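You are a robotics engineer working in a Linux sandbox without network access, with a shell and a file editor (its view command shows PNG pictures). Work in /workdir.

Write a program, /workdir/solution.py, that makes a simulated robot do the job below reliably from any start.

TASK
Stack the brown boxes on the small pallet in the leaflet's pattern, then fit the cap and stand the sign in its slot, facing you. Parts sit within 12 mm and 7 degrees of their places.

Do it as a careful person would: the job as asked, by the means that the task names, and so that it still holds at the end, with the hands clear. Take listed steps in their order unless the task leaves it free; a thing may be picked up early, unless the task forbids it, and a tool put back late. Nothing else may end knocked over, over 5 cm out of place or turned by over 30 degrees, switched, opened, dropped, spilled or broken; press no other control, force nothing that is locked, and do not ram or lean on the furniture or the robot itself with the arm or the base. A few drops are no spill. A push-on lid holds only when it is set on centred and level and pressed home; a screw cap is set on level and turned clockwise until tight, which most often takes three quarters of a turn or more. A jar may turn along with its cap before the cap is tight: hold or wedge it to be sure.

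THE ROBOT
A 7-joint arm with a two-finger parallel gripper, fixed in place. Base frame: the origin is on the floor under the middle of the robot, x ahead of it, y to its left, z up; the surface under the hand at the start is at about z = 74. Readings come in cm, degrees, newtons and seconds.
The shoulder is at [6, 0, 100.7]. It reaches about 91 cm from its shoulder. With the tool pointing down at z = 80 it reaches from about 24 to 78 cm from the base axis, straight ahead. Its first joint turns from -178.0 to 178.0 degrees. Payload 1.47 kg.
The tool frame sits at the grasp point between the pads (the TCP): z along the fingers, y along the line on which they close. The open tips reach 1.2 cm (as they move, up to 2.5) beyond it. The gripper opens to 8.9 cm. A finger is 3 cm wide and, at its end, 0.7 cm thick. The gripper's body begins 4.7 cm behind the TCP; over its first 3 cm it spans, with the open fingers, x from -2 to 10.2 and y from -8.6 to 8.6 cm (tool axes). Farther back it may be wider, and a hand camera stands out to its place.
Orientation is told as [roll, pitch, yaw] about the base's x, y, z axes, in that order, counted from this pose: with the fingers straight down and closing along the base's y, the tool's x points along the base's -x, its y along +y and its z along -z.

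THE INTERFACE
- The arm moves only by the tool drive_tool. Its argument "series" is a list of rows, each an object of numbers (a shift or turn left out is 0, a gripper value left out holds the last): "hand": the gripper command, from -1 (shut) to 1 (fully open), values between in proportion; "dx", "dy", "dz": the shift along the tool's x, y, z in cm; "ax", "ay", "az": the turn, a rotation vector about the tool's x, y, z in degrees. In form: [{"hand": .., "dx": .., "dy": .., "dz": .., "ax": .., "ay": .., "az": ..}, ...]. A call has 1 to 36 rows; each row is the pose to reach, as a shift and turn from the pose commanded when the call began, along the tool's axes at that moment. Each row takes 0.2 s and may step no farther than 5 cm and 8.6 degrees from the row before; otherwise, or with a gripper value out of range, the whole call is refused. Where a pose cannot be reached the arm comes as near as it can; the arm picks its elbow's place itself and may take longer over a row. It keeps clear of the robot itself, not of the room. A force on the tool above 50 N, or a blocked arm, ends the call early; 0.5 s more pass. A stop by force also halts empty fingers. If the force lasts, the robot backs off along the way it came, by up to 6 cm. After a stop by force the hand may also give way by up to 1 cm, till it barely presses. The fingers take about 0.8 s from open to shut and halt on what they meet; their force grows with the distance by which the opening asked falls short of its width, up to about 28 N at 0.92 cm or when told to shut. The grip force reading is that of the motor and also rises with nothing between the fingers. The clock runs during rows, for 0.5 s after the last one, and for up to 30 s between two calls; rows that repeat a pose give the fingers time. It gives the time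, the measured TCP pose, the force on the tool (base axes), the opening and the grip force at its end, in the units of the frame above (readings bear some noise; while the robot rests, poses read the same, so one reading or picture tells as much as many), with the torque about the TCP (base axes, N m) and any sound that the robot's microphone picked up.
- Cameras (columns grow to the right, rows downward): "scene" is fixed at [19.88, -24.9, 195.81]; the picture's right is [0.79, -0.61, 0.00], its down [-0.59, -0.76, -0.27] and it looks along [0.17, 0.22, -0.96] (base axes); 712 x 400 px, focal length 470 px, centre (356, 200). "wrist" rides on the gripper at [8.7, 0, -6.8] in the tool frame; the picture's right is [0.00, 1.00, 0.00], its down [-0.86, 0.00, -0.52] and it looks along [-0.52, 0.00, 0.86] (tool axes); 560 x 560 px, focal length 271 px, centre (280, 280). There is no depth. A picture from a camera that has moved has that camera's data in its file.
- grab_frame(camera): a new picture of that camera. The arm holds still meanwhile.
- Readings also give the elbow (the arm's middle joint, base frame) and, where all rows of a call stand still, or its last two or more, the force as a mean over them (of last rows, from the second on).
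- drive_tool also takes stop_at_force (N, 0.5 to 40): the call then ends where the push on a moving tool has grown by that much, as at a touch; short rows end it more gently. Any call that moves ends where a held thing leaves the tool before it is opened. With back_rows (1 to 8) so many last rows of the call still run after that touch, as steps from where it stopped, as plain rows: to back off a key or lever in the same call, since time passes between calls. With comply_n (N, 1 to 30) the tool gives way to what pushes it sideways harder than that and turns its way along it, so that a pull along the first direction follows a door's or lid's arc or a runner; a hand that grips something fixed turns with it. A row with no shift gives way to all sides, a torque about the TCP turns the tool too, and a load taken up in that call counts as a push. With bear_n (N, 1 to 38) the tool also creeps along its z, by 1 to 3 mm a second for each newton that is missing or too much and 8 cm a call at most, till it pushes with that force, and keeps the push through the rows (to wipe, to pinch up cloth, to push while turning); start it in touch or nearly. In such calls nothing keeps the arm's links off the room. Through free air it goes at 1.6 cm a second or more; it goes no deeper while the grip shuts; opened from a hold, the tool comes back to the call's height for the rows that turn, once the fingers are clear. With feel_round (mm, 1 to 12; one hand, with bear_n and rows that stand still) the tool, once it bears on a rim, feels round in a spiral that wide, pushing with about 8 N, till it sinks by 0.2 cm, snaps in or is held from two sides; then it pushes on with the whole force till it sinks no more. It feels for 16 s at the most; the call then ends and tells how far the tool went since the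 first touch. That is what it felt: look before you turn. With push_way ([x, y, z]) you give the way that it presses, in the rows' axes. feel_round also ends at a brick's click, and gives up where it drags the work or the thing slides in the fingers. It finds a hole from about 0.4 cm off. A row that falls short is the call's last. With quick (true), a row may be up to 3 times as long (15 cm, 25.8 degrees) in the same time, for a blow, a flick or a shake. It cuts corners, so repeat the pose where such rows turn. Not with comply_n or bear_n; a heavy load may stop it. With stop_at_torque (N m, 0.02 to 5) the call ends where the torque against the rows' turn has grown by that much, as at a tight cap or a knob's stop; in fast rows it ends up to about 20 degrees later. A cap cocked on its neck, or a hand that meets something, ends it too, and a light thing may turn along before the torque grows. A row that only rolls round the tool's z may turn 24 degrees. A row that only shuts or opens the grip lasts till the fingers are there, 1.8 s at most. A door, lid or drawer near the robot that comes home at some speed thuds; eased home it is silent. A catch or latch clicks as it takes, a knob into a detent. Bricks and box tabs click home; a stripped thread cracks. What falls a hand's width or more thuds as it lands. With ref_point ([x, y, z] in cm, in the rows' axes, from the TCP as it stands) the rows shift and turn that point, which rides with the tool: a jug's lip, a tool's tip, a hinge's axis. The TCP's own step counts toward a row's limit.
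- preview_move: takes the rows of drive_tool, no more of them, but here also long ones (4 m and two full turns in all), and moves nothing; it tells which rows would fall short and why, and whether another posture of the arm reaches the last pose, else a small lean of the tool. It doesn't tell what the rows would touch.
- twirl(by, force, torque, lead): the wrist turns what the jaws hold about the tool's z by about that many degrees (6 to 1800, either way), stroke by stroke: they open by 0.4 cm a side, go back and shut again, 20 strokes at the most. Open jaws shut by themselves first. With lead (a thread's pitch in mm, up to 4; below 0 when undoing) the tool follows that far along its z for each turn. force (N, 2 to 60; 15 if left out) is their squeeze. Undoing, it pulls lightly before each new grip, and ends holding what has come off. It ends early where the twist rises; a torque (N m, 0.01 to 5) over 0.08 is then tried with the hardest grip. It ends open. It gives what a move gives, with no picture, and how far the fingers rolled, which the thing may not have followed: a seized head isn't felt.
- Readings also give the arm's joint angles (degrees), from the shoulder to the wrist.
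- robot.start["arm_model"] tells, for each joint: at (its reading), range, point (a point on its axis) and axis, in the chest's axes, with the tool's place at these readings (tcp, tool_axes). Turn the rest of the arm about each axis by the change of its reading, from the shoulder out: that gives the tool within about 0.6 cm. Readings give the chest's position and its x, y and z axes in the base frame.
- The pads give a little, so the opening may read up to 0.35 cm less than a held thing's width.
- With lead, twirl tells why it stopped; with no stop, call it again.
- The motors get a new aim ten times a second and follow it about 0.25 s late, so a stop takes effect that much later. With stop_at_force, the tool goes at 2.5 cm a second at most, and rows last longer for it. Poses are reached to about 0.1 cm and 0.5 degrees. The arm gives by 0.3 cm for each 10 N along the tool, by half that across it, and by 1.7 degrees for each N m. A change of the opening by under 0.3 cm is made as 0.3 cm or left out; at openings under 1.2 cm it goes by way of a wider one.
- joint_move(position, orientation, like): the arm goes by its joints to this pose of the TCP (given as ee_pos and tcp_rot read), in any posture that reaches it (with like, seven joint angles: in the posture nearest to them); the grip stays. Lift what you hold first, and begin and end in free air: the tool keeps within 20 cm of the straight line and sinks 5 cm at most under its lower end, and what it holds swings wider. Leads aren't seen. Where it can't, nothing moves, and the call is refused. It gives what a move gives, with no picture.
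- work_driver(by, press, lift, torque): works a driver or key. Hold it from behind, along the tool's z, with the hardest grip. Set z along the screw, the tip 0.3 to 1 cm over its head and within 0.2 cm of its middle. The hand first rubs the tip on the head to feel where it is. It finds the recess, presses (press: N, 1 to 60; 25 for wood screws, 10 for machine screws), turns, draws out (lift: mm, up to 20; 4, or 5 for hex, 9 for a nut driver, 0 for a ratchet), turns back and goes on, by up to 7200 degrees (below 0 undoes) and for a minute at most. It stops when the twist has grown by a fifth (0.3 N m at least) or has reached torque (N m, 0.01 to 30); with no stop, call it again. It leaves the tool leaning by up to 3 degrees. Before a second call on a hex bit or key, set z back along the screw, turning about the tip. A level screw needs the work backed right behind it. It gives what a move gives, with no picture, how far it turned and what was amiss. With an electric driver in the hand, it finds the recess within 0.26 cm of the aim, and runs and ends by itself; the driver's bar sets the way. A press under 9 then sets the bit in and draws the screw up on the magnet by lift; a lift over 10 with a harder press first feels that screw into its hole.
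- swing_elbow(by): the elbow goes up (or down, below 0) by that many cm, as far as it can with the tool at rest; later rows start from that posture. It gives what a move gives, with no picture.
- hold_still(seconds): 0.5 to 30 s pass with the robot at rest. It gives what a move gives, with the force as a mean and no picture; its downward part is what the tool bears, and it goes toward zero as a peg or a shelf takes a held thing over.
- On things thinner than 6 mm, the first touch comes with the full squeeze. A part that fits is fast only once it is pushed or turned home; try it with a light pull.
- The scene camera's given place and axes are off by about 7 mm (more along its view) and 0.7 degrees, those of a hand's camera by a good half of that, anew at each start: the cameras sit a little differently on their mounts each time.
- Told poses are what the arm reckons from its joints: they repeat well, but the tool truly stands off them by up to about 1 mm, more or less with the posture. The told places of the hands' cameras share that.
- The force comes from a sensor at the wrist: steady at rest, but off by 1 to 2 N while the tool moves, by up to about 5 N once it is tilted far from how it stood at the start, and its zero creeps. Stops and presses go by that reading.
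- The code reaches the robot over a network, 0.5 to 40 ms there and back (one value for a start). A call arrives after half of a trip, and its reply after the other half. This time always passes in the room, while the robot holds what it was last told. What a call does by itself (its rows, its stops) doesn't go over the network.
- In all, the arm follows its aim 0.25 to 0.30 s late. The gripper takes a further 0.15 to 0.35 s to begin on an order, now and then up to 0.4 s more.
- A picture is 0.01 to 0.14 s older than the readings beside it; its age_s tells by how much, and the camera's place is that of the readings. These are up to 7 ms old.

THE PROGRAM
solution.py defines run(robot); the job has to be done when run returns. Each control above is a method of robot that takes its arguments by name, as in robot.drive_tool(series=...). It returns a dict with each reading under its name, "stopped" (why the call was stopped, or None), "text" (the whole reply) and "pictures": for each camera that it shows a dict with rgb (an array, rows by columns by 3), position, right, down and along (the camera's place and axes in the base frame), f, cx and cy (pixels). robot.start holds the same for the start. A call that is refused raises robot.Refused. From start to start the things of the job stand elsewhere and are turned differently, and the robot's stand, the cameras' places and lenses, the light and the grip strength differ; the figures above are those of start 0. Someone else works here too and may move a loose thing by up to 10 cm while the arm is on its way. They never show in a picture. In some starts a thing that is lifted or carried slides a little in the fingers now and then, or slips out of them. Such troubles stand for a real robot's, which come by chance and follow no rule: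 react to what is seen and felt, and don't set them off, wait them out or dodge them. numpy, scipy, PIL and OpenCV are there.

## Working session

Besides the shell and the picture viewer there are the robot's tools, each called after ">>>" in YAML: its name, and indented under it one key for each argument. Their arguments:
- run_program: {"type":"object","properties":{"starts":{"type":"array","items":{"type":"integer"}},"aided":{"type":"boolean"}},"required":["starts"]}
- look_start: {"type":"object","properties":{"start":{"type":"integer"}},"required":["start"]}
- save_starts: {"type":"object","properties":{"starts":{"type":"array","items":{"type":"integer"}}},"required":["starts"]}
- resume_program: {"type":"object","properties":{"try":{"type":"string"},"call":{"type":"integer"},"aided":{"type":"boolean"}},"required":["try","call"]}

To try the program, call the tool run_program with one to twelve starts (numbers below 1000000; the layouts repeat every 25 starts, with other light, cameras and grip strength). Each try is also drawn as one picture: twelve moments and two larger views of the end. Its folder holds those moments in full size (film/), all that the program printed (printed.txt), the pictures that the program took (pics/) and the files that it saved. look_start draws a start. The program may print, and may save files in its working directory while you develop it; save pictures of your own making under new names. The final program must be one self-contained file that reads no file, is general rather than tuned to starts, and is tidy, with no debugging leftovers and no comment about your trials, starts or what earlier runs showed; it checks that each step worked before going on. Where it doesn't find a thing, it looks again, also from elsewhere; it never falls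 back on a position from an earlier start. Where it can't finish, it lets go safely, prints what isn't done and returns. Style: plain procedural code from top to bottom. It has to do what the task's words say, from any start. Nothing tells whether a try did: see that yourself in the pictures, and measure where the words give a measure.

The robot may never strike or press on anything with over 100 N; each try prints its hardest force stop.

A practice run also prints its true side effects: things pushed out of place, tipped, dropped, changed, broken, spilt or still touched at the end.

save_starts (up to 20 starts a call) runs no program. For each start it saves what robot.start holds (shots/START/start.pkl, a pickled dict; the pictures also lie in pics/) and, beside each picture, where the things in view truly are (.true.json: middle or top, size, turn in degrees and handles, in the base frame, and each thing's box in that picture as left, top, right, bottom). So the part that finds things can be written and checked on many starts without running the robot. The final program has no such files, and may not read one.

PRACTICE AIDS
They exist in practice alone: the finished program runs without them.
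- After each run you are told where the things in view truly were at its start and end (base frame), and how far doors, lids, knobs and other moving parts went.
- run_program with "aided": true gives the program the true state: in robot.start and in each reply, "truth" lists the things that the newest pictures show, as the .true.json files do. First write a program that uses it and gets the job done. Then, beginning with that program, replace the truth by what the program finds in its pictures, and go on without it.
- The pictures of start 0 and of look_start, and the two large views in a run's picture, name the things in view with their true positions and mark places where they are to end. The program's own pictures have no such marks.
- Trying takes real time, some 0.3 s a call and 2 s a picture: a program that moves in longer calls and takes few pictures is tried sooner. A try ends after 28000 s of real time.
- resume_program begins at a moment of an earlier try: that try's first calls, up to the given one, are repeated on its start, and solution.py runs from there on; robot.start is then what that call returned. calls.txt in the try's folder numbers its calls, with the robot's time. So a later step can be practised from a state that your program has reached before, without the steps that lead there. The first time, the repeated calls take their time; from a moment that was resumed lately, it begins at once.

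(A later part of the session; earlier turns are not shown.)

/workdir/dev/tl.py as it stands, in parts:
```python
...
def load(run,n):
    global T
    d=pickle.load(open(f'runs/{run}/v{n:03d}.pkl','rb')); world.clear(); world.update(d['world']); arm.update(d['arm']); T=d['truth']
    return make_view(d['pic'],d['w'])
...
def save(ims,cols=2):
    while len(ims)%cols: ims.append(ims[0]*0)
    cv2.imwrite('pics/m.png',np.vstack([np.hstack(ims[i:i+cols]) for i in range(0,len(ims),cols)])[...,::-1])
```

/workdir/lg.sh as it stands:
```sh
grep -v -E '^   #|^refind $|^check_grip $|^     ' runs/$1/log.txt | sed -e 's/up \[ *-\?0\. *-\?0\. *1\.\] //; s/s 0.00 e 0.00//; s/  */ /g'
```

```bash
cd /workdir && sh lg.sh 015_start19 | sed -n '20,48p' | cut -c1-150; echo; sh lg.sh 015_start23 | sed -n '14,60p' | cut -c1-160
```

```text
refind -> True bell3 [ 40.96 -37.63 79.6 ] 44.8 s 0.92 e 1.00 moved [-0.14 -0.16 0. ] miss 0.23 ERR [-0.14 -0.03 0. ] -0 tilt 0
pick_up bell5 [ 4.21 -46.28 76.6 ] 121.4 s 0.87 e 0.90 grip [0. 0. 1.26] [33.58 0. -0. 0. ] open 7.0
refind -> True bell5 [ 4.22 -46.2 76.6 ] 121.3 s 0.96 e 0.98 moved [0.01 0.08 0. ] miss 0.09 ERR [-0.08 -0. 0. ] 0 tilt 0
refind -> True bell5 [ 4.23 -46.18 76.6 ] 121.2 s 0.86 e 0.85 moved [0.02 0.03 0. ] miss 0.04 ERR [-0.07 0.02 0. ] 0 tilt 0
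set_down bell [ 37.42 -29.54 79.6 ] 135.0 
check_grip -> [-0.03 0. 0.06] [-0. -0.03 -0. ] ERR [-0.14 0.12 -0.06] 0 tilt 0
refind -> True bell5 [ 37.48 -29.64 79.6 ] 135.1 s 0.97 e 1.00 moved [ 0.06 -0.09 0. ] miss 0.12 ERR [-0.02 -0.04 0. ] 0 tilt 0
pick_up bell2 [ 35.22 -11.72 76.6 ] 37.5 s 0.94 e 0.98 grip [-1.9 0. 1.26] [62.46 0. -0. 0. ] open 7.0
refind -> True bell2 [ 35.16 -11.73 76.6 ] 37.5 s 0.91 e 0.89 moved [-0.06 -0.01 0. ] miss 0.06 ERR [-0.14 0.07 0. ] 0 tilt 0
refind -> True bell2 [ 35.16 -11.72 76.6 ] 37.5 s 0.85 e 0.76 moved [0. 0.01 0. ] miss 0.01 ERR [-0.14 0.08 0. ] 1 tilt 0
DROP bell2 [ 34.36 -26.01 95.54] -65.7 up [ 0.77 -0. 0.64] s 0.85 e 0.76 0.6 50
TROUBLE dropped
search bell2 [ 34.36 -26.01 95.54] -65.7 up [ 0.77 -0. 0.64] s 0.85 e 0.76
search -> bell2 [ 36.47 -16.42 76.49] -160.1 up [ 0. 1. -0.01] s 0.94 e 0.95 ERR [-0.13 -0.02 -0.01] -0 tilt 90
look_over [ 36.47 -16.42 76.49]
refind -> True bell2 [ 36.48 -16.4 76.49] -160.1 up [ 0. 1. -0.01] s 0.96 e 1.00 moved [0.01 0.02 0. ] miss 0.02 ERR [-0.12 -0. -0.01] -0 tilt 90
pick_up bell2 [ 36.48 -16.4 76.49] -160.1 up [ 0. 1. -0.01] s 0.96 e 1.00 grip [-0.59 1.04 0. ] [ 47.2 -26.26 23.35 0. ] open 7.2
refind -> True bell2 [ 36.42 -16.39 76.49] -160.0 up [ 0. 1. -0.01] s 0.95 e 0.94 moved [-0.06 0.01 0. ] miss 0.07 ERR [-0.18 0.01 -0.01] -0 tilt 90
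refind -> True bell2 [ 36.4 -16.45 76.49] -159.2 up [ 0. 1. -0.01] s 0.66 e 0.45 moved [-0.03 -0.06 0. ] miss 0.15 ERR [-0.2 -0.05 -0.01] 1 tilt 90
set_down bell [ 44.64 -10.35 79.5 ] 120.0 up [-1. 0. 0.] 
check_grip -> [-0.04 0. -0.05] [-0. 0.1 -0. ] ERR [-0.1 -0.01 -0.04] 82 tilt 90
refind -> True bell2 [ 44.72 -10.35 79.5 ] 120.5 up [-1. 0. 0.] s 0.97 e 1.00 moved [0.08 0.01 0. ] miss 0.12 ERR [-0.08 0.05 0. ] -0 tilt 90
pick_up bell2 [ 44.72 -10.35 79.5 ] 120.5 up [-1. 0. 0.] s 0.97 e 1.00 grip [-4.07 -0. 0.61] [134.88 -24.8 -24.7 0. ] open 7.0
refind -> True bell2 [ 44.71 -10.42 79.5 ] 120.3 up [-1. 0. 0.] s 0.95 e 1.00 moved [-0.01 -0.08 0. ] miss 0.09 ERR [-0.09 -0.02 0. ] -1 tilt 90
refind -> True bell2 [ 44.74 -10.42 79.5 ] 120.2 up [-1. 0. 0.] s 0.91 e 0.85 moved [ 0.03 -0. 0. ] miss 0.04 ERR [-0.06 -0.02 0. ] -1 tilt 90
set_down bell [ 41.33 -11. 76.6 ] -17.3 
check_grip -> [ 0. 0. -0.07] [ 0. 0.04 -0. ] ERR [-0.03 0.08 -0.06] -0 tilt 0
check_grip -> [0. 0. 0.] [-0. 0.07 0. ] ERR [-0.03 0.06 -0.03] -0 tilt 0
TROUBLE the bell did not come to rest at its place

refind -> True bell3 [57.55 -5.7 79.6 ] 179.9 s 0.98 e 1.00 moved [ 0.02 -0.02 0. ] miss 0.03 ERR [-0.05 -0.1 0. ] -0 tilt 0
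pick_up bell2 [47.85 39.2 76.6 ] 145.1 s 0.97 e 0.99 grip [0. 0. 1.26] [-78.01 0. -0. 0. ] open 7.0
refind -> True bell2 [47.82 39.19 76.6 ] 145.3 s 0.97 e 0.99 moved [-0.04 -0.01 0. ] miss 0.05 ERR [-0.08 -0.01 0. ] 0 tilt 0
refind -> True bell2 [47.84 39.19 76.6 ] 145.3 s 0.88 e 0.84 moved [ 0.02 -0. 0. ] miss 0.02 ERR [-0.06 -0.01 0. ] 0 tilt 0
DROP bell2 [59.38 18.57 88.16] -140.4 up [-0.76 -0. 0.64] s 0.88 e 0.84 0.6 50
TROUBLE dropped
search bell2 [59.38 18.57 88.16] -140.4 up [-0.76 -0. 0.64] s 0.88 e 0.84
search -> bell2 [67.28 14.44 76.46] -170.4 up [-0. -1. -0.01] s 0.97 e 0.99 ERR [-0.12 -0.06 -0.04] -0 tilt 90
look_over [67.28 14.44 76.46]
refind -> True bell2 [67.28 14.45 76.46] -170.3 up [-0. -1. -0.01] s 0.98 e 1.00 moved [0. 0. 0.] miss 0.01 ERR [-0.12 -0.05 -0.04] -0 tilt 90
pick_up bell5 [ 41.84 -24.34 76.6 ] 61.4 s 0.94 e 0.96 grip [0. 0. 1.26] [-84.41 0. -0. 0. ] open 7.0
refind -> True bell5 [ 41.84 -24.33 76.6 ] 61.3 s 0.98 e 1.00 moved [-0. 0.02 0. ] miss 0.02 ERR [-0.06 -0.03 0. ] 0 tilt 0
refind -> True bell5 [ 41.86 -24.3 76.6 ] 61.3 s 0.85 e 0.80 moved [0.03 0.02 0. ] miss 0.04 ERR [-0.04 -0. 0. ] 0 tilt 0
set_down bell [60.54 2.52 79.6 ] -90.0 
check_grip -> [-0. 0. 0.03] [0. 0.01 0. ] ERR [-0.03 -0.09 -0.06] -0 tilt 0
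refind -> True bell5 [60.53 2.57 79.6 ] -89.9 s 0.98 e 0.98 moved [-0.01 0.05 0. ] miss 0.06 ERR [-0.07 -0.03 0. ] 0 tilt 0
pick_up bell4 [37.99 12.7 76.6 ] 37.8 s 0.95 e 0.97 grip [0. 0. 1.26] [16.19 0. -0. 0. ] open 7.0
refind -> True bell4 [37.99 12.67 76.6 ] 37.9 s 0.98 e 0.99 moved [-0. -0.03 0. ] miss 0.03 ERR [-0.01 -0.03 0. ] -0 tilt 0
refind -> True bell4 [37.98 12.66 76.6 ] 37.9 s 0.90 e 0.86 moved [-0. -0. 0.] miss 0.01 ERR [-0.02 -0.04 0. ] -0 tilt 0
set_down bell [52.35 5.52 79.6 ] -0.0 
TROUBLE the bell slipped out of the fingers
search bell4 [48.61 8.13 87.5 ] 9.3 up [-0. -0.01 1. ] s 0.90 e 0.86
search -> bell4 [43.56 14.59 76.49] 23.9 up [ 0. -1. -0.] s 0.96 e 0.96 ERR [-0.04 -0.01 -0.01] -0 tilt 90
drag bell2 [67.28 14.45 76.46] -170.3 up [-0. -1. -0.01] s 0.98 e 1.00
refind -> True bell2 [67.32 14.48 76.46] -170.4 up [-0. -1. -0.01] s 0.98 e 1.00 moved [0.04 0.03 0. ] miss 0.05 ERR [-0.08 -0.02 -0.04] -0 tilt 90
refind -> True bell2 [68.26 14.42 76.46] -170.4 up [-0. -1. -0.01] s 0.98 e 1.00 moved [-0.51 0.05 0. ] miss 0.51 ERR [-0.04 -0.08 -0.04] -0 tilt 90
drag bell2 [68.26 14.42 76.46] -170.4 up [-0. -1. -0.01] s 0.98 e 1.00
refind -> True bell2 [68.25 14.42 76.46] -170.4 up [-0. -1. -0.01] s 0.98 e 1.00 moved [-0.02 -0. 0. ] miss 0.02 ERR [-0.05 -0.08 -0.04] -0 tilt 90
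refind -> True bell2 [69.21 14.45 76.46] -170.4 up [-0. -1. -0.01] s 0.98 e 1.00 moved [-0.48 0.04 0. ] miss 0.49 ERR [-0.09 -0.05 -0.04] -0 tilt 90
drag bell2 [69.21 14.45 76.46] -170.4 up [-0. -1. -0.01] s 0.98 e 1.00
refind -> True bell2 [69.22 14.46 76.46] -170.4 up [-0. -1. -0.01] s 0.98 e 1.00 moved [0.01 0.01 0. ] miss 0.01 ERR [-0.08 -0.04 -0.04] -0 tilt 90
refind -> True bell2 [70.29 14.41 76.46] -170.4 up [-0. -1. -0.01] s 0.98 e 1.00 moved [-0.4 -0.02 0. ] miss 0.40 ERR [-0.01 -0.09 -0.04] -0 tilt 90
drag bell2 [70.29 14.41 76.46] -170.4 up [-0. -1. -0.01] s 0.98 e 1.00
refind -> True bell2 [70.24 14.39 76.46] -170.4 up [-0. -1. -0.01] s 0.98 e 1.00 moved [-0.04 -0.02 0. ] miss 0.05 ERR [-0.06 -0.11 -0.04] -0 tilt 90
refind -> True bell2 [71.41 14.43 76.46] -170.4 up [-0. -1. -0.01] s 0.98 e 1.00 moved [-0.35 0.04 0. ] miss 0.35 ERR [-0.09 -0.07 -0.04] -0 tilt 90
drag bell2 [71.41 14.43 76.46] -170.4 up [-0. -1. -0.01] s 0.98 e 1.00
refind -> True bell2 [71.41 14.42 76.46] -170.5 up [-0. -1. -0.01] s 0.98 e 1.00 moved [-0. -0.01 0. ] miss 0.01 ERR [-0.09 -0.08 -0.04] -0 tilt 90
refind -> True bell2 [72.56 14.45 76.46] -170.5 up [-0. -1. -0.01] s 0.98 e 1.00 moved [-0.3 -0.07 0. ] miss 0.32 ERR [-0.04 -0.05 -0.04] -1 tilt 90
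pick_up bell2 [72.56 14.45 76.46] -170.5 up [-0. -1. -0.01] s 0.98 e 1.00 grip [ 2.49 -2.14 -0. ] [ -2.99 -1.45 -35.11 0. ] open 7.2
refind -> True bell2 [72.55 14.46 76.46] -170.6 up [-0. -1. -0.01] s 0.98 e 1.00 moved [-0. 0.01 0. ] miss 0.01 ERR [-0.05 -0.04 -0.04] -1 tilt 90
refind -> True bell2 [72.55 14.44 76.46] -170.5 up [-0. -1. -0.01] s 0.96 e 0.97 moved [-0.01 -0.02 0. ] miss 0.03 ERR [-0.05 -0.06 -0.04] -0 tilt 90
set_down bell [37.9 44.8 79.5] 54.5 up [1. 0. 0.] 
check_grip -> [0.01 0. 0.04] [ 0. -0.01 -0. ] ERR [-0.09 0.03 -0.01] -25 tilt 90
refind -> True bell2 [37.85 44.78 79.5 ] 55.0 up [1. 0. 0.] s 0.98 e 0.99 moved [-0.05 -0.03 0. ] miss 0.08 ERR [-0.15 -0.02 0. ] -0 tilt 90
pick_up bell2 [37.85 44.78 79.5 ] 55.0 up [1. 0. 0.] s 0.98 e 0.99 grip [3.65 0. 0.87] [ 0.38 0.37 -55. 0. ] open 7.0
refind -> True bell2 [37.93 44.8 79.5 ] 55.2 up [1. 0. 0.] s 0.98 e 1.00 moved [0.08 0.02 0. ] miss 0.10 ERR [-0.07 -0. 0. ] 0 tilt 90
refind -> True bell2 [37.91 44.77 79.5 ] 55.3 up [1. 0. 0.] s 0.90 e 0.85 moved [-0.02 -0.02 0. ] miss 0.04 ERR [-0.09 -0.03 0. ] 0 tilt 90
```

```bash
cd /workdir && cat > rows.sh <<'EOF'
# rows.sh RUN FROM_REGEX NTH N : raw log lines, condensed
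awk -v re="$2" -v k=$3 '$0~re{c++} c>=k{print}' runs/$1/log.txt | grep -v -E '^refind $|^check_grip $' | sed -e "s/{'stop_at_force': /{/; s/stopped in row \([0-9]*\): the force on the tool changed.*/STOP \1/; s/up \[0. 0. 1.\] //; s/s 0.00 e 0.00//; s/drive //; s/ t [0-9.]* / /; s/  */ /g" | cut -c1-170 | head -$4
EOF
sh rows.sh 015_start19 '^pick_up bell2 . 44.72' 1 26;  sh lg.sh 015_start19 | sed -n '49,75p' | cut -c1-120; echo; sh rows.sh 015_start23 '^pick_up bell2 .37.85' 1 22
```

```text
pick_up bell2 [ 44.72 -10.35 79.5 ] 120.5 up [-1. 0. 0.] s 0.97 e 1.00 grip [-4.07 -0. 0.61] [134.88 -24.8 -24.7 0. ] open 7.0
 # 135 1 [43.83, -10.91, 90.01] [0.3, 54.8, -149.7] F [2.7, 1.1, -0.2] w 7.05 [ 38 -59 -87 164 -24 11 -59] el 116 
 # 136 swing 0 [43.89, -10.9, 90.02] [0.4, 54.8, -149.7] F [3.1, 0.9, 0.2] w 7.05 [ 4 -20 -38 157 76 37 -129] el 130 
 # 137 27 [44.44, -9.89, 93.55] [0.3, -34.9, -59.5] F [1.1, -1.0, 0.8] w 7.05 [ -43 -30 38 155 -20 29 -110] el 128 
 # 138 pic 39
refind -> True bell2 [ 44.71 -10.42 79.5 ] 120.3 up [-1. 0. 0.] s 0.95 e 1.00 moved [-0.01 -0.08 0. ] miss 0.09 ERR [-0.09 -0.02 0. ] -1 tilt 90
 # 139 6 [44.53, -9.9, 90.58] [-0.3, -34.8, -59.6] F [0.8, -0.6, 1.4] w 7.05 [ -50 -27 46 156 -23 24 -104] el 128 
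 # 140 16 {4.0} [44.45, -9.9, 83.47] [-0.1, -35.3, -59.7] F [0.9, -1.1, 1.2] w 7.05 [-79 -22 73 158 -41 11 -84] el 128 
 # 141 pic 40
refind -> True bell2 [ 44.74 -10.42 79.5 ] 120.2 up [-1. 0. 0.] s 0.91 e 0.85 moved [ 0.03 -0. 0. ] miss 0.04 ERR [-0.06 -0.02 0. ] -1 tilt 90
 # 142 1 [44.45, -9.9, 83.52] [0.3, -35.1, -59.9] F [0.9, -0.9, 2.1] w 4.92 [-78 -22 72 158 -41 11 -84] el 128 
 # 143 5 [44.55, -9.85, 86.51] [-0.1, -35.1, -59.7] F [0.9, -1.1, -0.4] w 4.92 [-62 -23 57 158 -35 17 -92] el 129 
set_down bell [ 41.33 -11. 76.6 ] -17.3 
 # 144 swing 0 [44.52, -9.9, 86.54] [-0.1, -35.2, -59.6] F [1.0, -1.0, -0.5] w 4.92 [-32 -13 26 155 -58 26 -76] el 130 
 # 145 29 [37.49, -9.87, 85.37] [-0.5, 54.7, 162.2] F [3.1, 0.1, 0.1] w 4.92 [ 19 -43 -62 175 -159 24 121] el 124 
 # 146 pic 41
check_grip -> [ 0. 0. -0.07] [ 0. 0.04 -0. ] ERR [-0.03 0.08 -0.06] -0 tilt 0
 # 147 2 [37.58, -9.79, 84.4] [-0.3, 55.1, 162.5] F [2.8, -0.2, 0.3] w 4.92 [ 23 -42 -66 175 -163 27 124] el 124 
 # 148 15 {4.0} [37.7, -9.91, 78.65] [-0.1, 54.6, 162.6] F [3.0, 0.0, 0.4] w 4.92 [ 37 -70 -116 174 -175 44 87] el 109 
 # 149 2 {6} [37.7, -9.95, 78.5] [0.0, 54.6, 162.7] F [2.8, -0.3, 0.0] w 4.92 [ 38 -70 -116 174 -176 44 87] el 109 
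 # 150 2 {6} [37.69, -9.91, 78.26] [0.2, 54.1, 162.9] F [3.0, 0.1, 0.1] w 4.92 [ 38 -70 -116 174 -176 44 87] el 109 
 # 151 2 {6} [37.69, -9.93, 78.21] [0.2, 54.2, 162.9] F [2.9, 0.0, 0.2] w 4.92 [ 38 -70 -116 174 -176 44 87] el 109 
 # 152 16 {4.0} [37.78, -9.93, 77.78] [0.1, 53.6, 162.8] F [3.0, 0.1, 0.5] w 4.92 [ 40 -70 -117 173 -176 45 87] el 108 
 # 153 7 [37.6, -9.86, 85.4] [-0.2, 55.0, 162.5] F [2.9, -0.1, 0.1] w 4.92 [ 23 -70 -94 179 -152 38 77] el 110 
 # 154 pic 42
check_grip -> [0. 0. 0.] [-0. 0.07 0. ] ERR [-0.03 0.06 -0.03] -0 tilt 0
set_down bell [39.87 -2.96 76.6 ] 40.0 
check_grip -> [-0.01 0. 0. ] [0. 0.02 0. ] ERR [-0.04 -0.01 -0.02] -0 tilt 0
refind -> True bell2 [39.91 -2.96 76.6 ] 39.7 s 0.96 e 1.00 moved [ 0.03 -0. 0. ] miss 0.06 ERR [-0.09 0.04 0. ] -0 tilt
look_over [ 41.33 -11. 76.6 ]
refind -> True bell2 [39.89 -2.95 76.6 ] 39.8 s 0.97 e 1.00 moved [-0.02 0.02 0. ] miss 0.03 ERR [-0.11 0.05 0. ] -0 til
refind -> True pad10 [ 50.71 -19.29 75.6 ] 54.0 s 0.72 e 0.95 moved [ 0.01 -0.03 0. ] miss 0.04 ERR [-0.09 0.01 0. ] 0 t
pick_up bell2 [39.89 -2.95 76.6 ] 39.8 s 0.97 e 1.00 grip [-1.9 0. 1.26] [47.1 0. -0. 0. ] open 7.0
refind -> True bell2 [39.86 -2.99 76.6 ] 39.7 s 0.92 e 0.91 moved [-0.02 -0.05 0. ] miss 0.06 ERR [-0.14 0.01 0. ] -0 ti
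refind -> True bell2 [39.86 -2.97 76.6 ] 39.7 s 0.87 e 0.80 moved [0. 0.02 0. ] miss 0.02 ERR [-0.14 0.03 0. ] -0 tilt 0
set_down bell [ 29.5 -33.22 79.6 ] -135.0 
check_grip -> [0.07 0. 0.34] [-0. -4.82 0. ] ERR [-0.12 0.02 -0.06] 0 tilt 5
check_grip -> [-0. 0. 0.] [ 0. -0.06 -0. ] ERR [-0.05 0. -0.02] 0 tilt 3
TROUBLE the bell did not come to rest at its place
set_down bell [ 10.87 -39.7 76.6 ] -38.0 
check_grip -> [-0. 0. 0.01] [-0. -0.05 0. ] ERR [-0.1 0.07 -0.05] 0 tilt 3
refind -> True bell2 [ 10.82 -39.73 76.6 ] -38.2 s 0.97 e 1.00 moved [-0.05 -0.03 0. ] miss 0.08 ERR [-0.08 0.07 0. ] -0
look_over [ 29.5 -33.22 79.6 ]
refind -> True bell3 [ 41.05 -37.62 79.6 ] 45.0 s 0.85 e 0.87 moved [0.09 0. 0. ] miss 0.11 ERR [-0.05 -0.02 0. ] 0 tilt
refind -> True bell4 [ 33.21 -41.25 79.6 ] 135.4 s 0.90 e 1.00 moved [-0.07 0.04 0. ] miss 0.08 ERR [-0.09 0.05 0. ] 0 t
refind -> True bell5 [ 37.47 -29.66 79.6 ] 135.1 s 0.95 e 1.00 moved [-0.01 -0.02 0. ] miss 0.02 ERR [-0.03 -0.06 0. ] 0
refind -> True lamp8 [ 23.38 -23.19 76.1 ] 25.6 s 0.96 e 0.99 moved [-0.03 0.03 0. ] miss 0.05 ERR [-0.02 0.01 0. ] -0 t
pick_up bell2 [ 10.82 -39.73 76.6 ] -38.2 s 0.97 e 1.00 grip [-1.9 -0. 1.26] [46.81 0. -0. 0. ] open 7.0
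refind -> True bell2 [ 10.81 -39.72 76.6 ] -38.2 s 0.94 e 0.95 moved [-0.02 0.01 0. ] miss 0.02 ERR [-0.09 0.08 0. ] -0 
refind -> True bell2 [ 10.82 -39.72 76.6 ] -38.2 s 0.79 e 0.76 moved [0.01 0. 0. ] miss 0.01 ERR [-0.08 0.08 0. ] -0 til
set_down bell [ 29.5 -33.22 79.6 ] -135.0 
check_grip -> [-0.03 0. 0.04] [ 0. -0.02 0. ] ERR [-0.1 0.08 0.02] -0 tilt 1
check_grip -> [ 0.01 0. -0. ] [ 0. -0.01 0. ] ERR [-0.1 0.08 -0.05] -1 tilt 2

pick_up bell2 [37.85 44.78 79.5 ] 55.0 up [1. 0. 0.] s 0.98 e 0.99 grip [3.65 0. 0.87] [ 0.38 0.37 -55. 0. ] open 7.0
 # 205 1 [39.74, 43.57, 92.03] [-0.1, -54.9, 144.9] F [0.7, -0.1, 0.4] w 6.96 [ 53 36 -27 90 61 96 46] el 122 
 # 206 28 [37.43, 44.15, 93.23] [-0.4, 54.9, -125.5] F [-0.6, -0.2, 0.7] w 6.96 [ 88 4 -32 126 172 5 -169] el 130 
 # 207 pic 60
refind -> True bell2 [37.93 44.8 79.5 ] 55.2 up [1. 0. 0.] s 0.98 e 1.00 moved [0.08 0.02 0. ] miss 0.10 ERR [-0.07 -0. 0. ] 0 tilt 90
 # 208 6 [37.57, 44.09, 90.05] [-0.4, 54.8, -125.0] F [-0.3, -0.5, 0.7] w 6.96 [ 94 9 -39 129 167 11 -162] el 129 
 # 209 15 {4.0} [37.49, 44.15, 83.17] [0.7, 55.2, -124.2] F [-0.5, -0.3, 0.6] w 6.96 [ 112 26 -54 132 162 25 -144] el 126 
 # 210 pic 61
refind -> True bell2 [37.91 44.77 79.5 ] 55.3 up [1. 0. 0.] s 0.90 e 0.85 moved [-0.02 -0.02 0. ] miss 0.04 ERR [-0.09 -0.03 0. ] 0 tilt 90
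 # 211 1 [37.5, 44.16, 83.2] [0.7, 55.2, -124.2] F [-0.4, -0.4, 0.7] w 4.92 [ 112 26 -54 132 162 25 -144] el 126 
 # 212 5 [37.49, 44.12, 86.17] [0.7, 55.2, -124.2] F [-0.6, -0.5, -0.7] w 4.92 [ 116 21 -59 132 159 20 -144] el 127 
set_down bell [38.98 47.71 76.6 ] 145.3 
 # 213 swing 0 [37.49, 44.14, 86.22] [0.6, 55.2, -124.3] F [-0.7, -0.3, -0.6] w 4.92 [ 108 18 -52 131 163 19 -151] el 128 
 # 214 27 [36.03, 49.83, 85.38] [0.1, -34.6, -35.0] F [-0.6, -0.9, -0.7] w 4.92 [116 57 -64 92 16 63 -89] el 115 
 # 215 pic 62
check_grip -> [-1.14 -0. 1.52] [0. 6.51 0. ] ERR [ 0.1 -0.05 -0.32] 0 tilt 3
TROUBLE the bell has slid too far in the fingers
TROUBLE there is no free spot for the bell
TROUBLE there is no free spot for the bell
TROUBLE there is no free spot for the bell
TROUBLE there is no free spot for the bell
TROUBLE there is no free spot for the bell
```

```bash
cd /workdir && sh rows.sh 015_start19 '^set_down bell . 29.5' 2 20; sh rows.sh 015_start19 '^set_down bell . 29.5' 1 10
```

```text
set_down bell [ 29.5 -33.22 79.6 ] -135.0 
 # 237 21 [25.76, -34.45, 95.08] [-0.6, 0.1, 67.0] F [-0.5, -0.6, -0.9] w 4.92 [ -6 67 -104 108 -116 -95 175] el 113 
 # 238 pic 57
check_grip -> [-0.03 0. 0.04] [ 0. -0.02 0. ] ERR [-0.1 0.08 0.02] -0 tilt 1
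 # 239 5 [25.69, -34.31, 94.84] [-0.5, 0.0, 66.5] F [-0.4, -0.7, -0.7] w 4.92 [ -6 67 -104 108 -116 -95 175] el 113 
 # 240 30 {4.0} [25.84, -34.11, 93.77] [-0.9, 0.4, 65.5] F [-0.5, -0.5, -0.6] w 4.92 [ -5 69 -104 111 -114 -95 175] el 112 
 # 241 6 {6} [25.88, -34.03, 93.32] [-0.9, 0.3, 65.0] F [-0.2, -0.4, -0.9] w 4.92 [ -5 70 -104 111 -113 -94 175] el 112 
 # 242 6 {6} [25.92, -33.97, 92.92] [-0.9, 0.3, 64.5] F [-0.3, -0.5, -0.7] w 4.92 [ -5 71 -104 112 -112 -95 175] el 112 
 # 243 6 {6} [25.97, -33.85, 92.44] [-0.9, 0.3, 64.0] F [-0.7, -0.8, -0.9] w 4.92 [ -5 71 -104 113 -112 -94 176] el 111 
 # 244 36 {4.0} [26.08, -33.61, 91.46] [-1.4, 0.2, 63.0] F [-0.2, -0.3, -0.5] w 4.92 [ -4 72 -103 114 -110 -94 176] el 111 
 # 245 36 {4.0} [26.09, -33.39, 90.54] [-1.5, 0.3, 62.4] F [-0.4, -0.4, -0.9] w 4.92 [ -4 75 -104 116 -108 -95 175] el 110 
 # 246 22 {4.0} [26.21, -33.16, 89.66] [-1.9, 0.3, 61.5] F [-0.3, -0.9, -0.6] w 4.92 [ -3 76 -103 118 -107 -95 176] el 109 
 # 247 4 [26.13, -33.11, 89.61] [-1.9, 0.3, 61.5] F [-0.4, -0.7, -0.8] w 4.92 [ -3 76 -103 118 -107 -95 175] el 109 
 # 248 pic 58
check_grip -> [ 0.01 0. -0. ] [ 0. -0.01 0. ] ERR [-0.1 0.08 -0.05] -1 tilt 2
 # 249 4 [26.14, -33.12, 89.62] [-1.9, 0.3, 61.5] F [-0.3, -0.8, -0.6] w 4.92 [ -3 76 -103 118 -107 -95 175] el 109 
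 # 250 20 {4.0} [26.12, -32.98, 89.11] [-2.4, 0.3, 61.0] F [-0.5, -0.8, -0.5] w 4.92 [ -3 77 -103 119 -105 -95 175] el 109 
 # 251 5 {6} [26.17, -32.91, 88.8] [-2.4, 0.2, 60.5] F [-0.4, -0.7, -0.6] w 4.92 [ -2 77 -103 120 -105 -95 176] el 108 
 # 252 4 {6} [26.17, -32.87, 88.53] [-2.4, 0.2, 60.5] F [-0.3, -0.9, -0.5] w 4.92 [ -2 77 -103 120 -105 -94 175] el 108 
 # 253 4 {6} [26.15, -32.78, 88.37] [-2.5, 0.2, 60.0] F [-0.2, -1.1, -0.5] w 4.92 [ -2 77 -103 120 -105 -94 176] el 108 
set_down bell [ 29.5 -33.22 79.6 ] -135.0 
 # 189 27 [33.87, -26.45, 95.05] [-0.5, -0.1, 81.8] F [0.0, 0.3, -0.6] w 4.92 [ 12 67 -105 111 -116 -95 175] el 113 
 # 190 5 [33.85, -26.51, 95.02] [-0.5, -0.2, 81.3] F [-0.3, 0.1, -0.6] w 4.92 [ 12 67 -105 111 -116 -95 176] el 113 
 # 191 pic 49
check_grip -> [0.07 0. 0.34] [-0. -4.82 0. ] ERR [-0.12 0.02 -0.06] 0 tilt 5
 # 192 7 [33.54, -26.63, 94.85] [-0.8, 0.5, 80.4] F [-0.3, -0.2, -0.3] w 4.92 [ 12 67 -105 112 -116 -94 176] el 113 
 # 193 31 {4.0} [33.14, -27.04, 93.78] [-0.6, 0.8, 78.6] F [-0.3, -0.1, -0.9] w 4.92 [ 12 70 -106 114 -114 -95 175] el 112 
 # 194 6 {6} [32.96, -27.16, 93.33] [-0.5, 0.7, 77.6] F [-0.3, -0.3, -0.6] w 4.92 [ 11 70 -105 114 -114 -94 176] el 112 
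 # 195 6 {6} [32.78, -27.38, 92.93] [-0.8, 0.8, 76.8] F [-0.6, -0.6, -0.6] w 4.92 [ 11 72 -106 115 -112 -95 175] el 111 
 # 196 6 {6} [32.6, -27.47, 92.63] [-1.3, 0.9, 76.1] F [-0.2, 0.0, -0.8] w 4.92 [ 11 72 -106 116 -112 -94 175] el 111 
```

```bash
cd /workdir && sh lg.sh 015_start21 | grep -A8 'DROP lamp' | cut -c1-160; sh lg.sh 015_start20 | grep -E 'search ->|^set_down.*up|^drag|TROUBLE' | cut -c1-140;  sh lg.sh 015_start0 | grep -E 'search ->|^set_down.*up|^drag|TROUBLE' | cut -c1-140; cat > t.py <<'EOF'
exec(open('dev/tl.py').read())
V=[load('015_start21',n) for n in (84,86,87)]
save([cv2.resize((v['rgb']-8).clip(0,255).astype(np.uint8),(420,420)) for v in V],3)
EOF
python3 t.py
```

```text
DROP lamp7 [ 66.85 -11.13 96.43] 3.2 up [0.58 0. 0.82] s 0.75 e 0.88 0.3 35
TROUBLE dropped
search lamp7 [ 66.85 -11.13 96.43] 3.2 up [0.58 0. 0.82] s 0.75 e 0.88
search -> lamp7 [ 70.09 -17.35 78.12] 109.8 up [-0.29 -0.95 0.09] s 0.96 e 0.97 ERR [-0.11 -0.05 0.02] -0 tilt 85
look_over [ 70.09 -17.35 78.12]
refind -> True lamp7 [ 70.06 -17.25 78.12] 109.8 up [-0.29 -0.95 0.09] s 0.98 e 0.99 moved [-0.03 0.1 0. ] miss 0.10 ERR [-0.14 0.05 0.02] -0 tilt 85
pick_up lamp8 [48.24 34.91 76.1 ] 170.8 s 0.90 e 0.95 grip [0. 0. 0.76] [-48.77 0. -0. 0. ] open 7.0
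refind -> True lamp8 [48.27 34.91 76.1 ] 171.0 s 0.96 e 0.97 moved [0.03 0. 0. ] miss 0.04 ERR [-0.13 0.01 0. ] -0 tilt 0
refind -> True lamp8 [48.26 34.93 76.1 ] 171.0 s 0.72 e 0.73 moved [-0.01 0.02 0. ] miss 0.03 ERR [-0.14 0.03 0. ] -0 tilt 0
TROUBLE dropped
search -> bell2 [19.55 60. 79.77] -143.7 up [0. 0.01 1. ] s 0.95 e 0.95 ERR [-0.15 0. -0.03] 0 tilt 0
TROUBLE dropped
search -> lamp7 [45.53 52.96 76.46] -161.6 up [-0. 1. 0.01] s 0.94 e 0.96 ERR [-0.17 0.06 -0.04] 0 tilt 90
TROUBLE the lamp did not come to rest at its place
set_down lamp [15.2 51.18 79.5 ] 34.8 up [1. 0. 0.] 
TROUBLE dropped
search -> pad10 [24.84 49.6 75.6 ] 29.3 s 0.94 e 0.96 ERR [-0.06 0. 0. ] 0 tilt 0
TROUBLE dropped
search -> bell2 [65.96 27.96 78.28] 174.3 up [ 0.26 -0.16 0.95] s 0.95 e 0.97 ERR [ 0.06 0.06 -0.02] 0 tilt 18
TROUBLE dropped
search -> lamp7 [ 32.91 -18.9 76.1 ] 145.5 s 0.95 e 0.98 ERR [0.11 0. 0. ] 0 tilt 0
TROUBLE dropped
search -> pad10 [ 42.22 -51.16 75.6 ] 110.8 s 0.96 e 0.98 ERR [ 0.12 -0.06 0. ] -0 tilt 0
```

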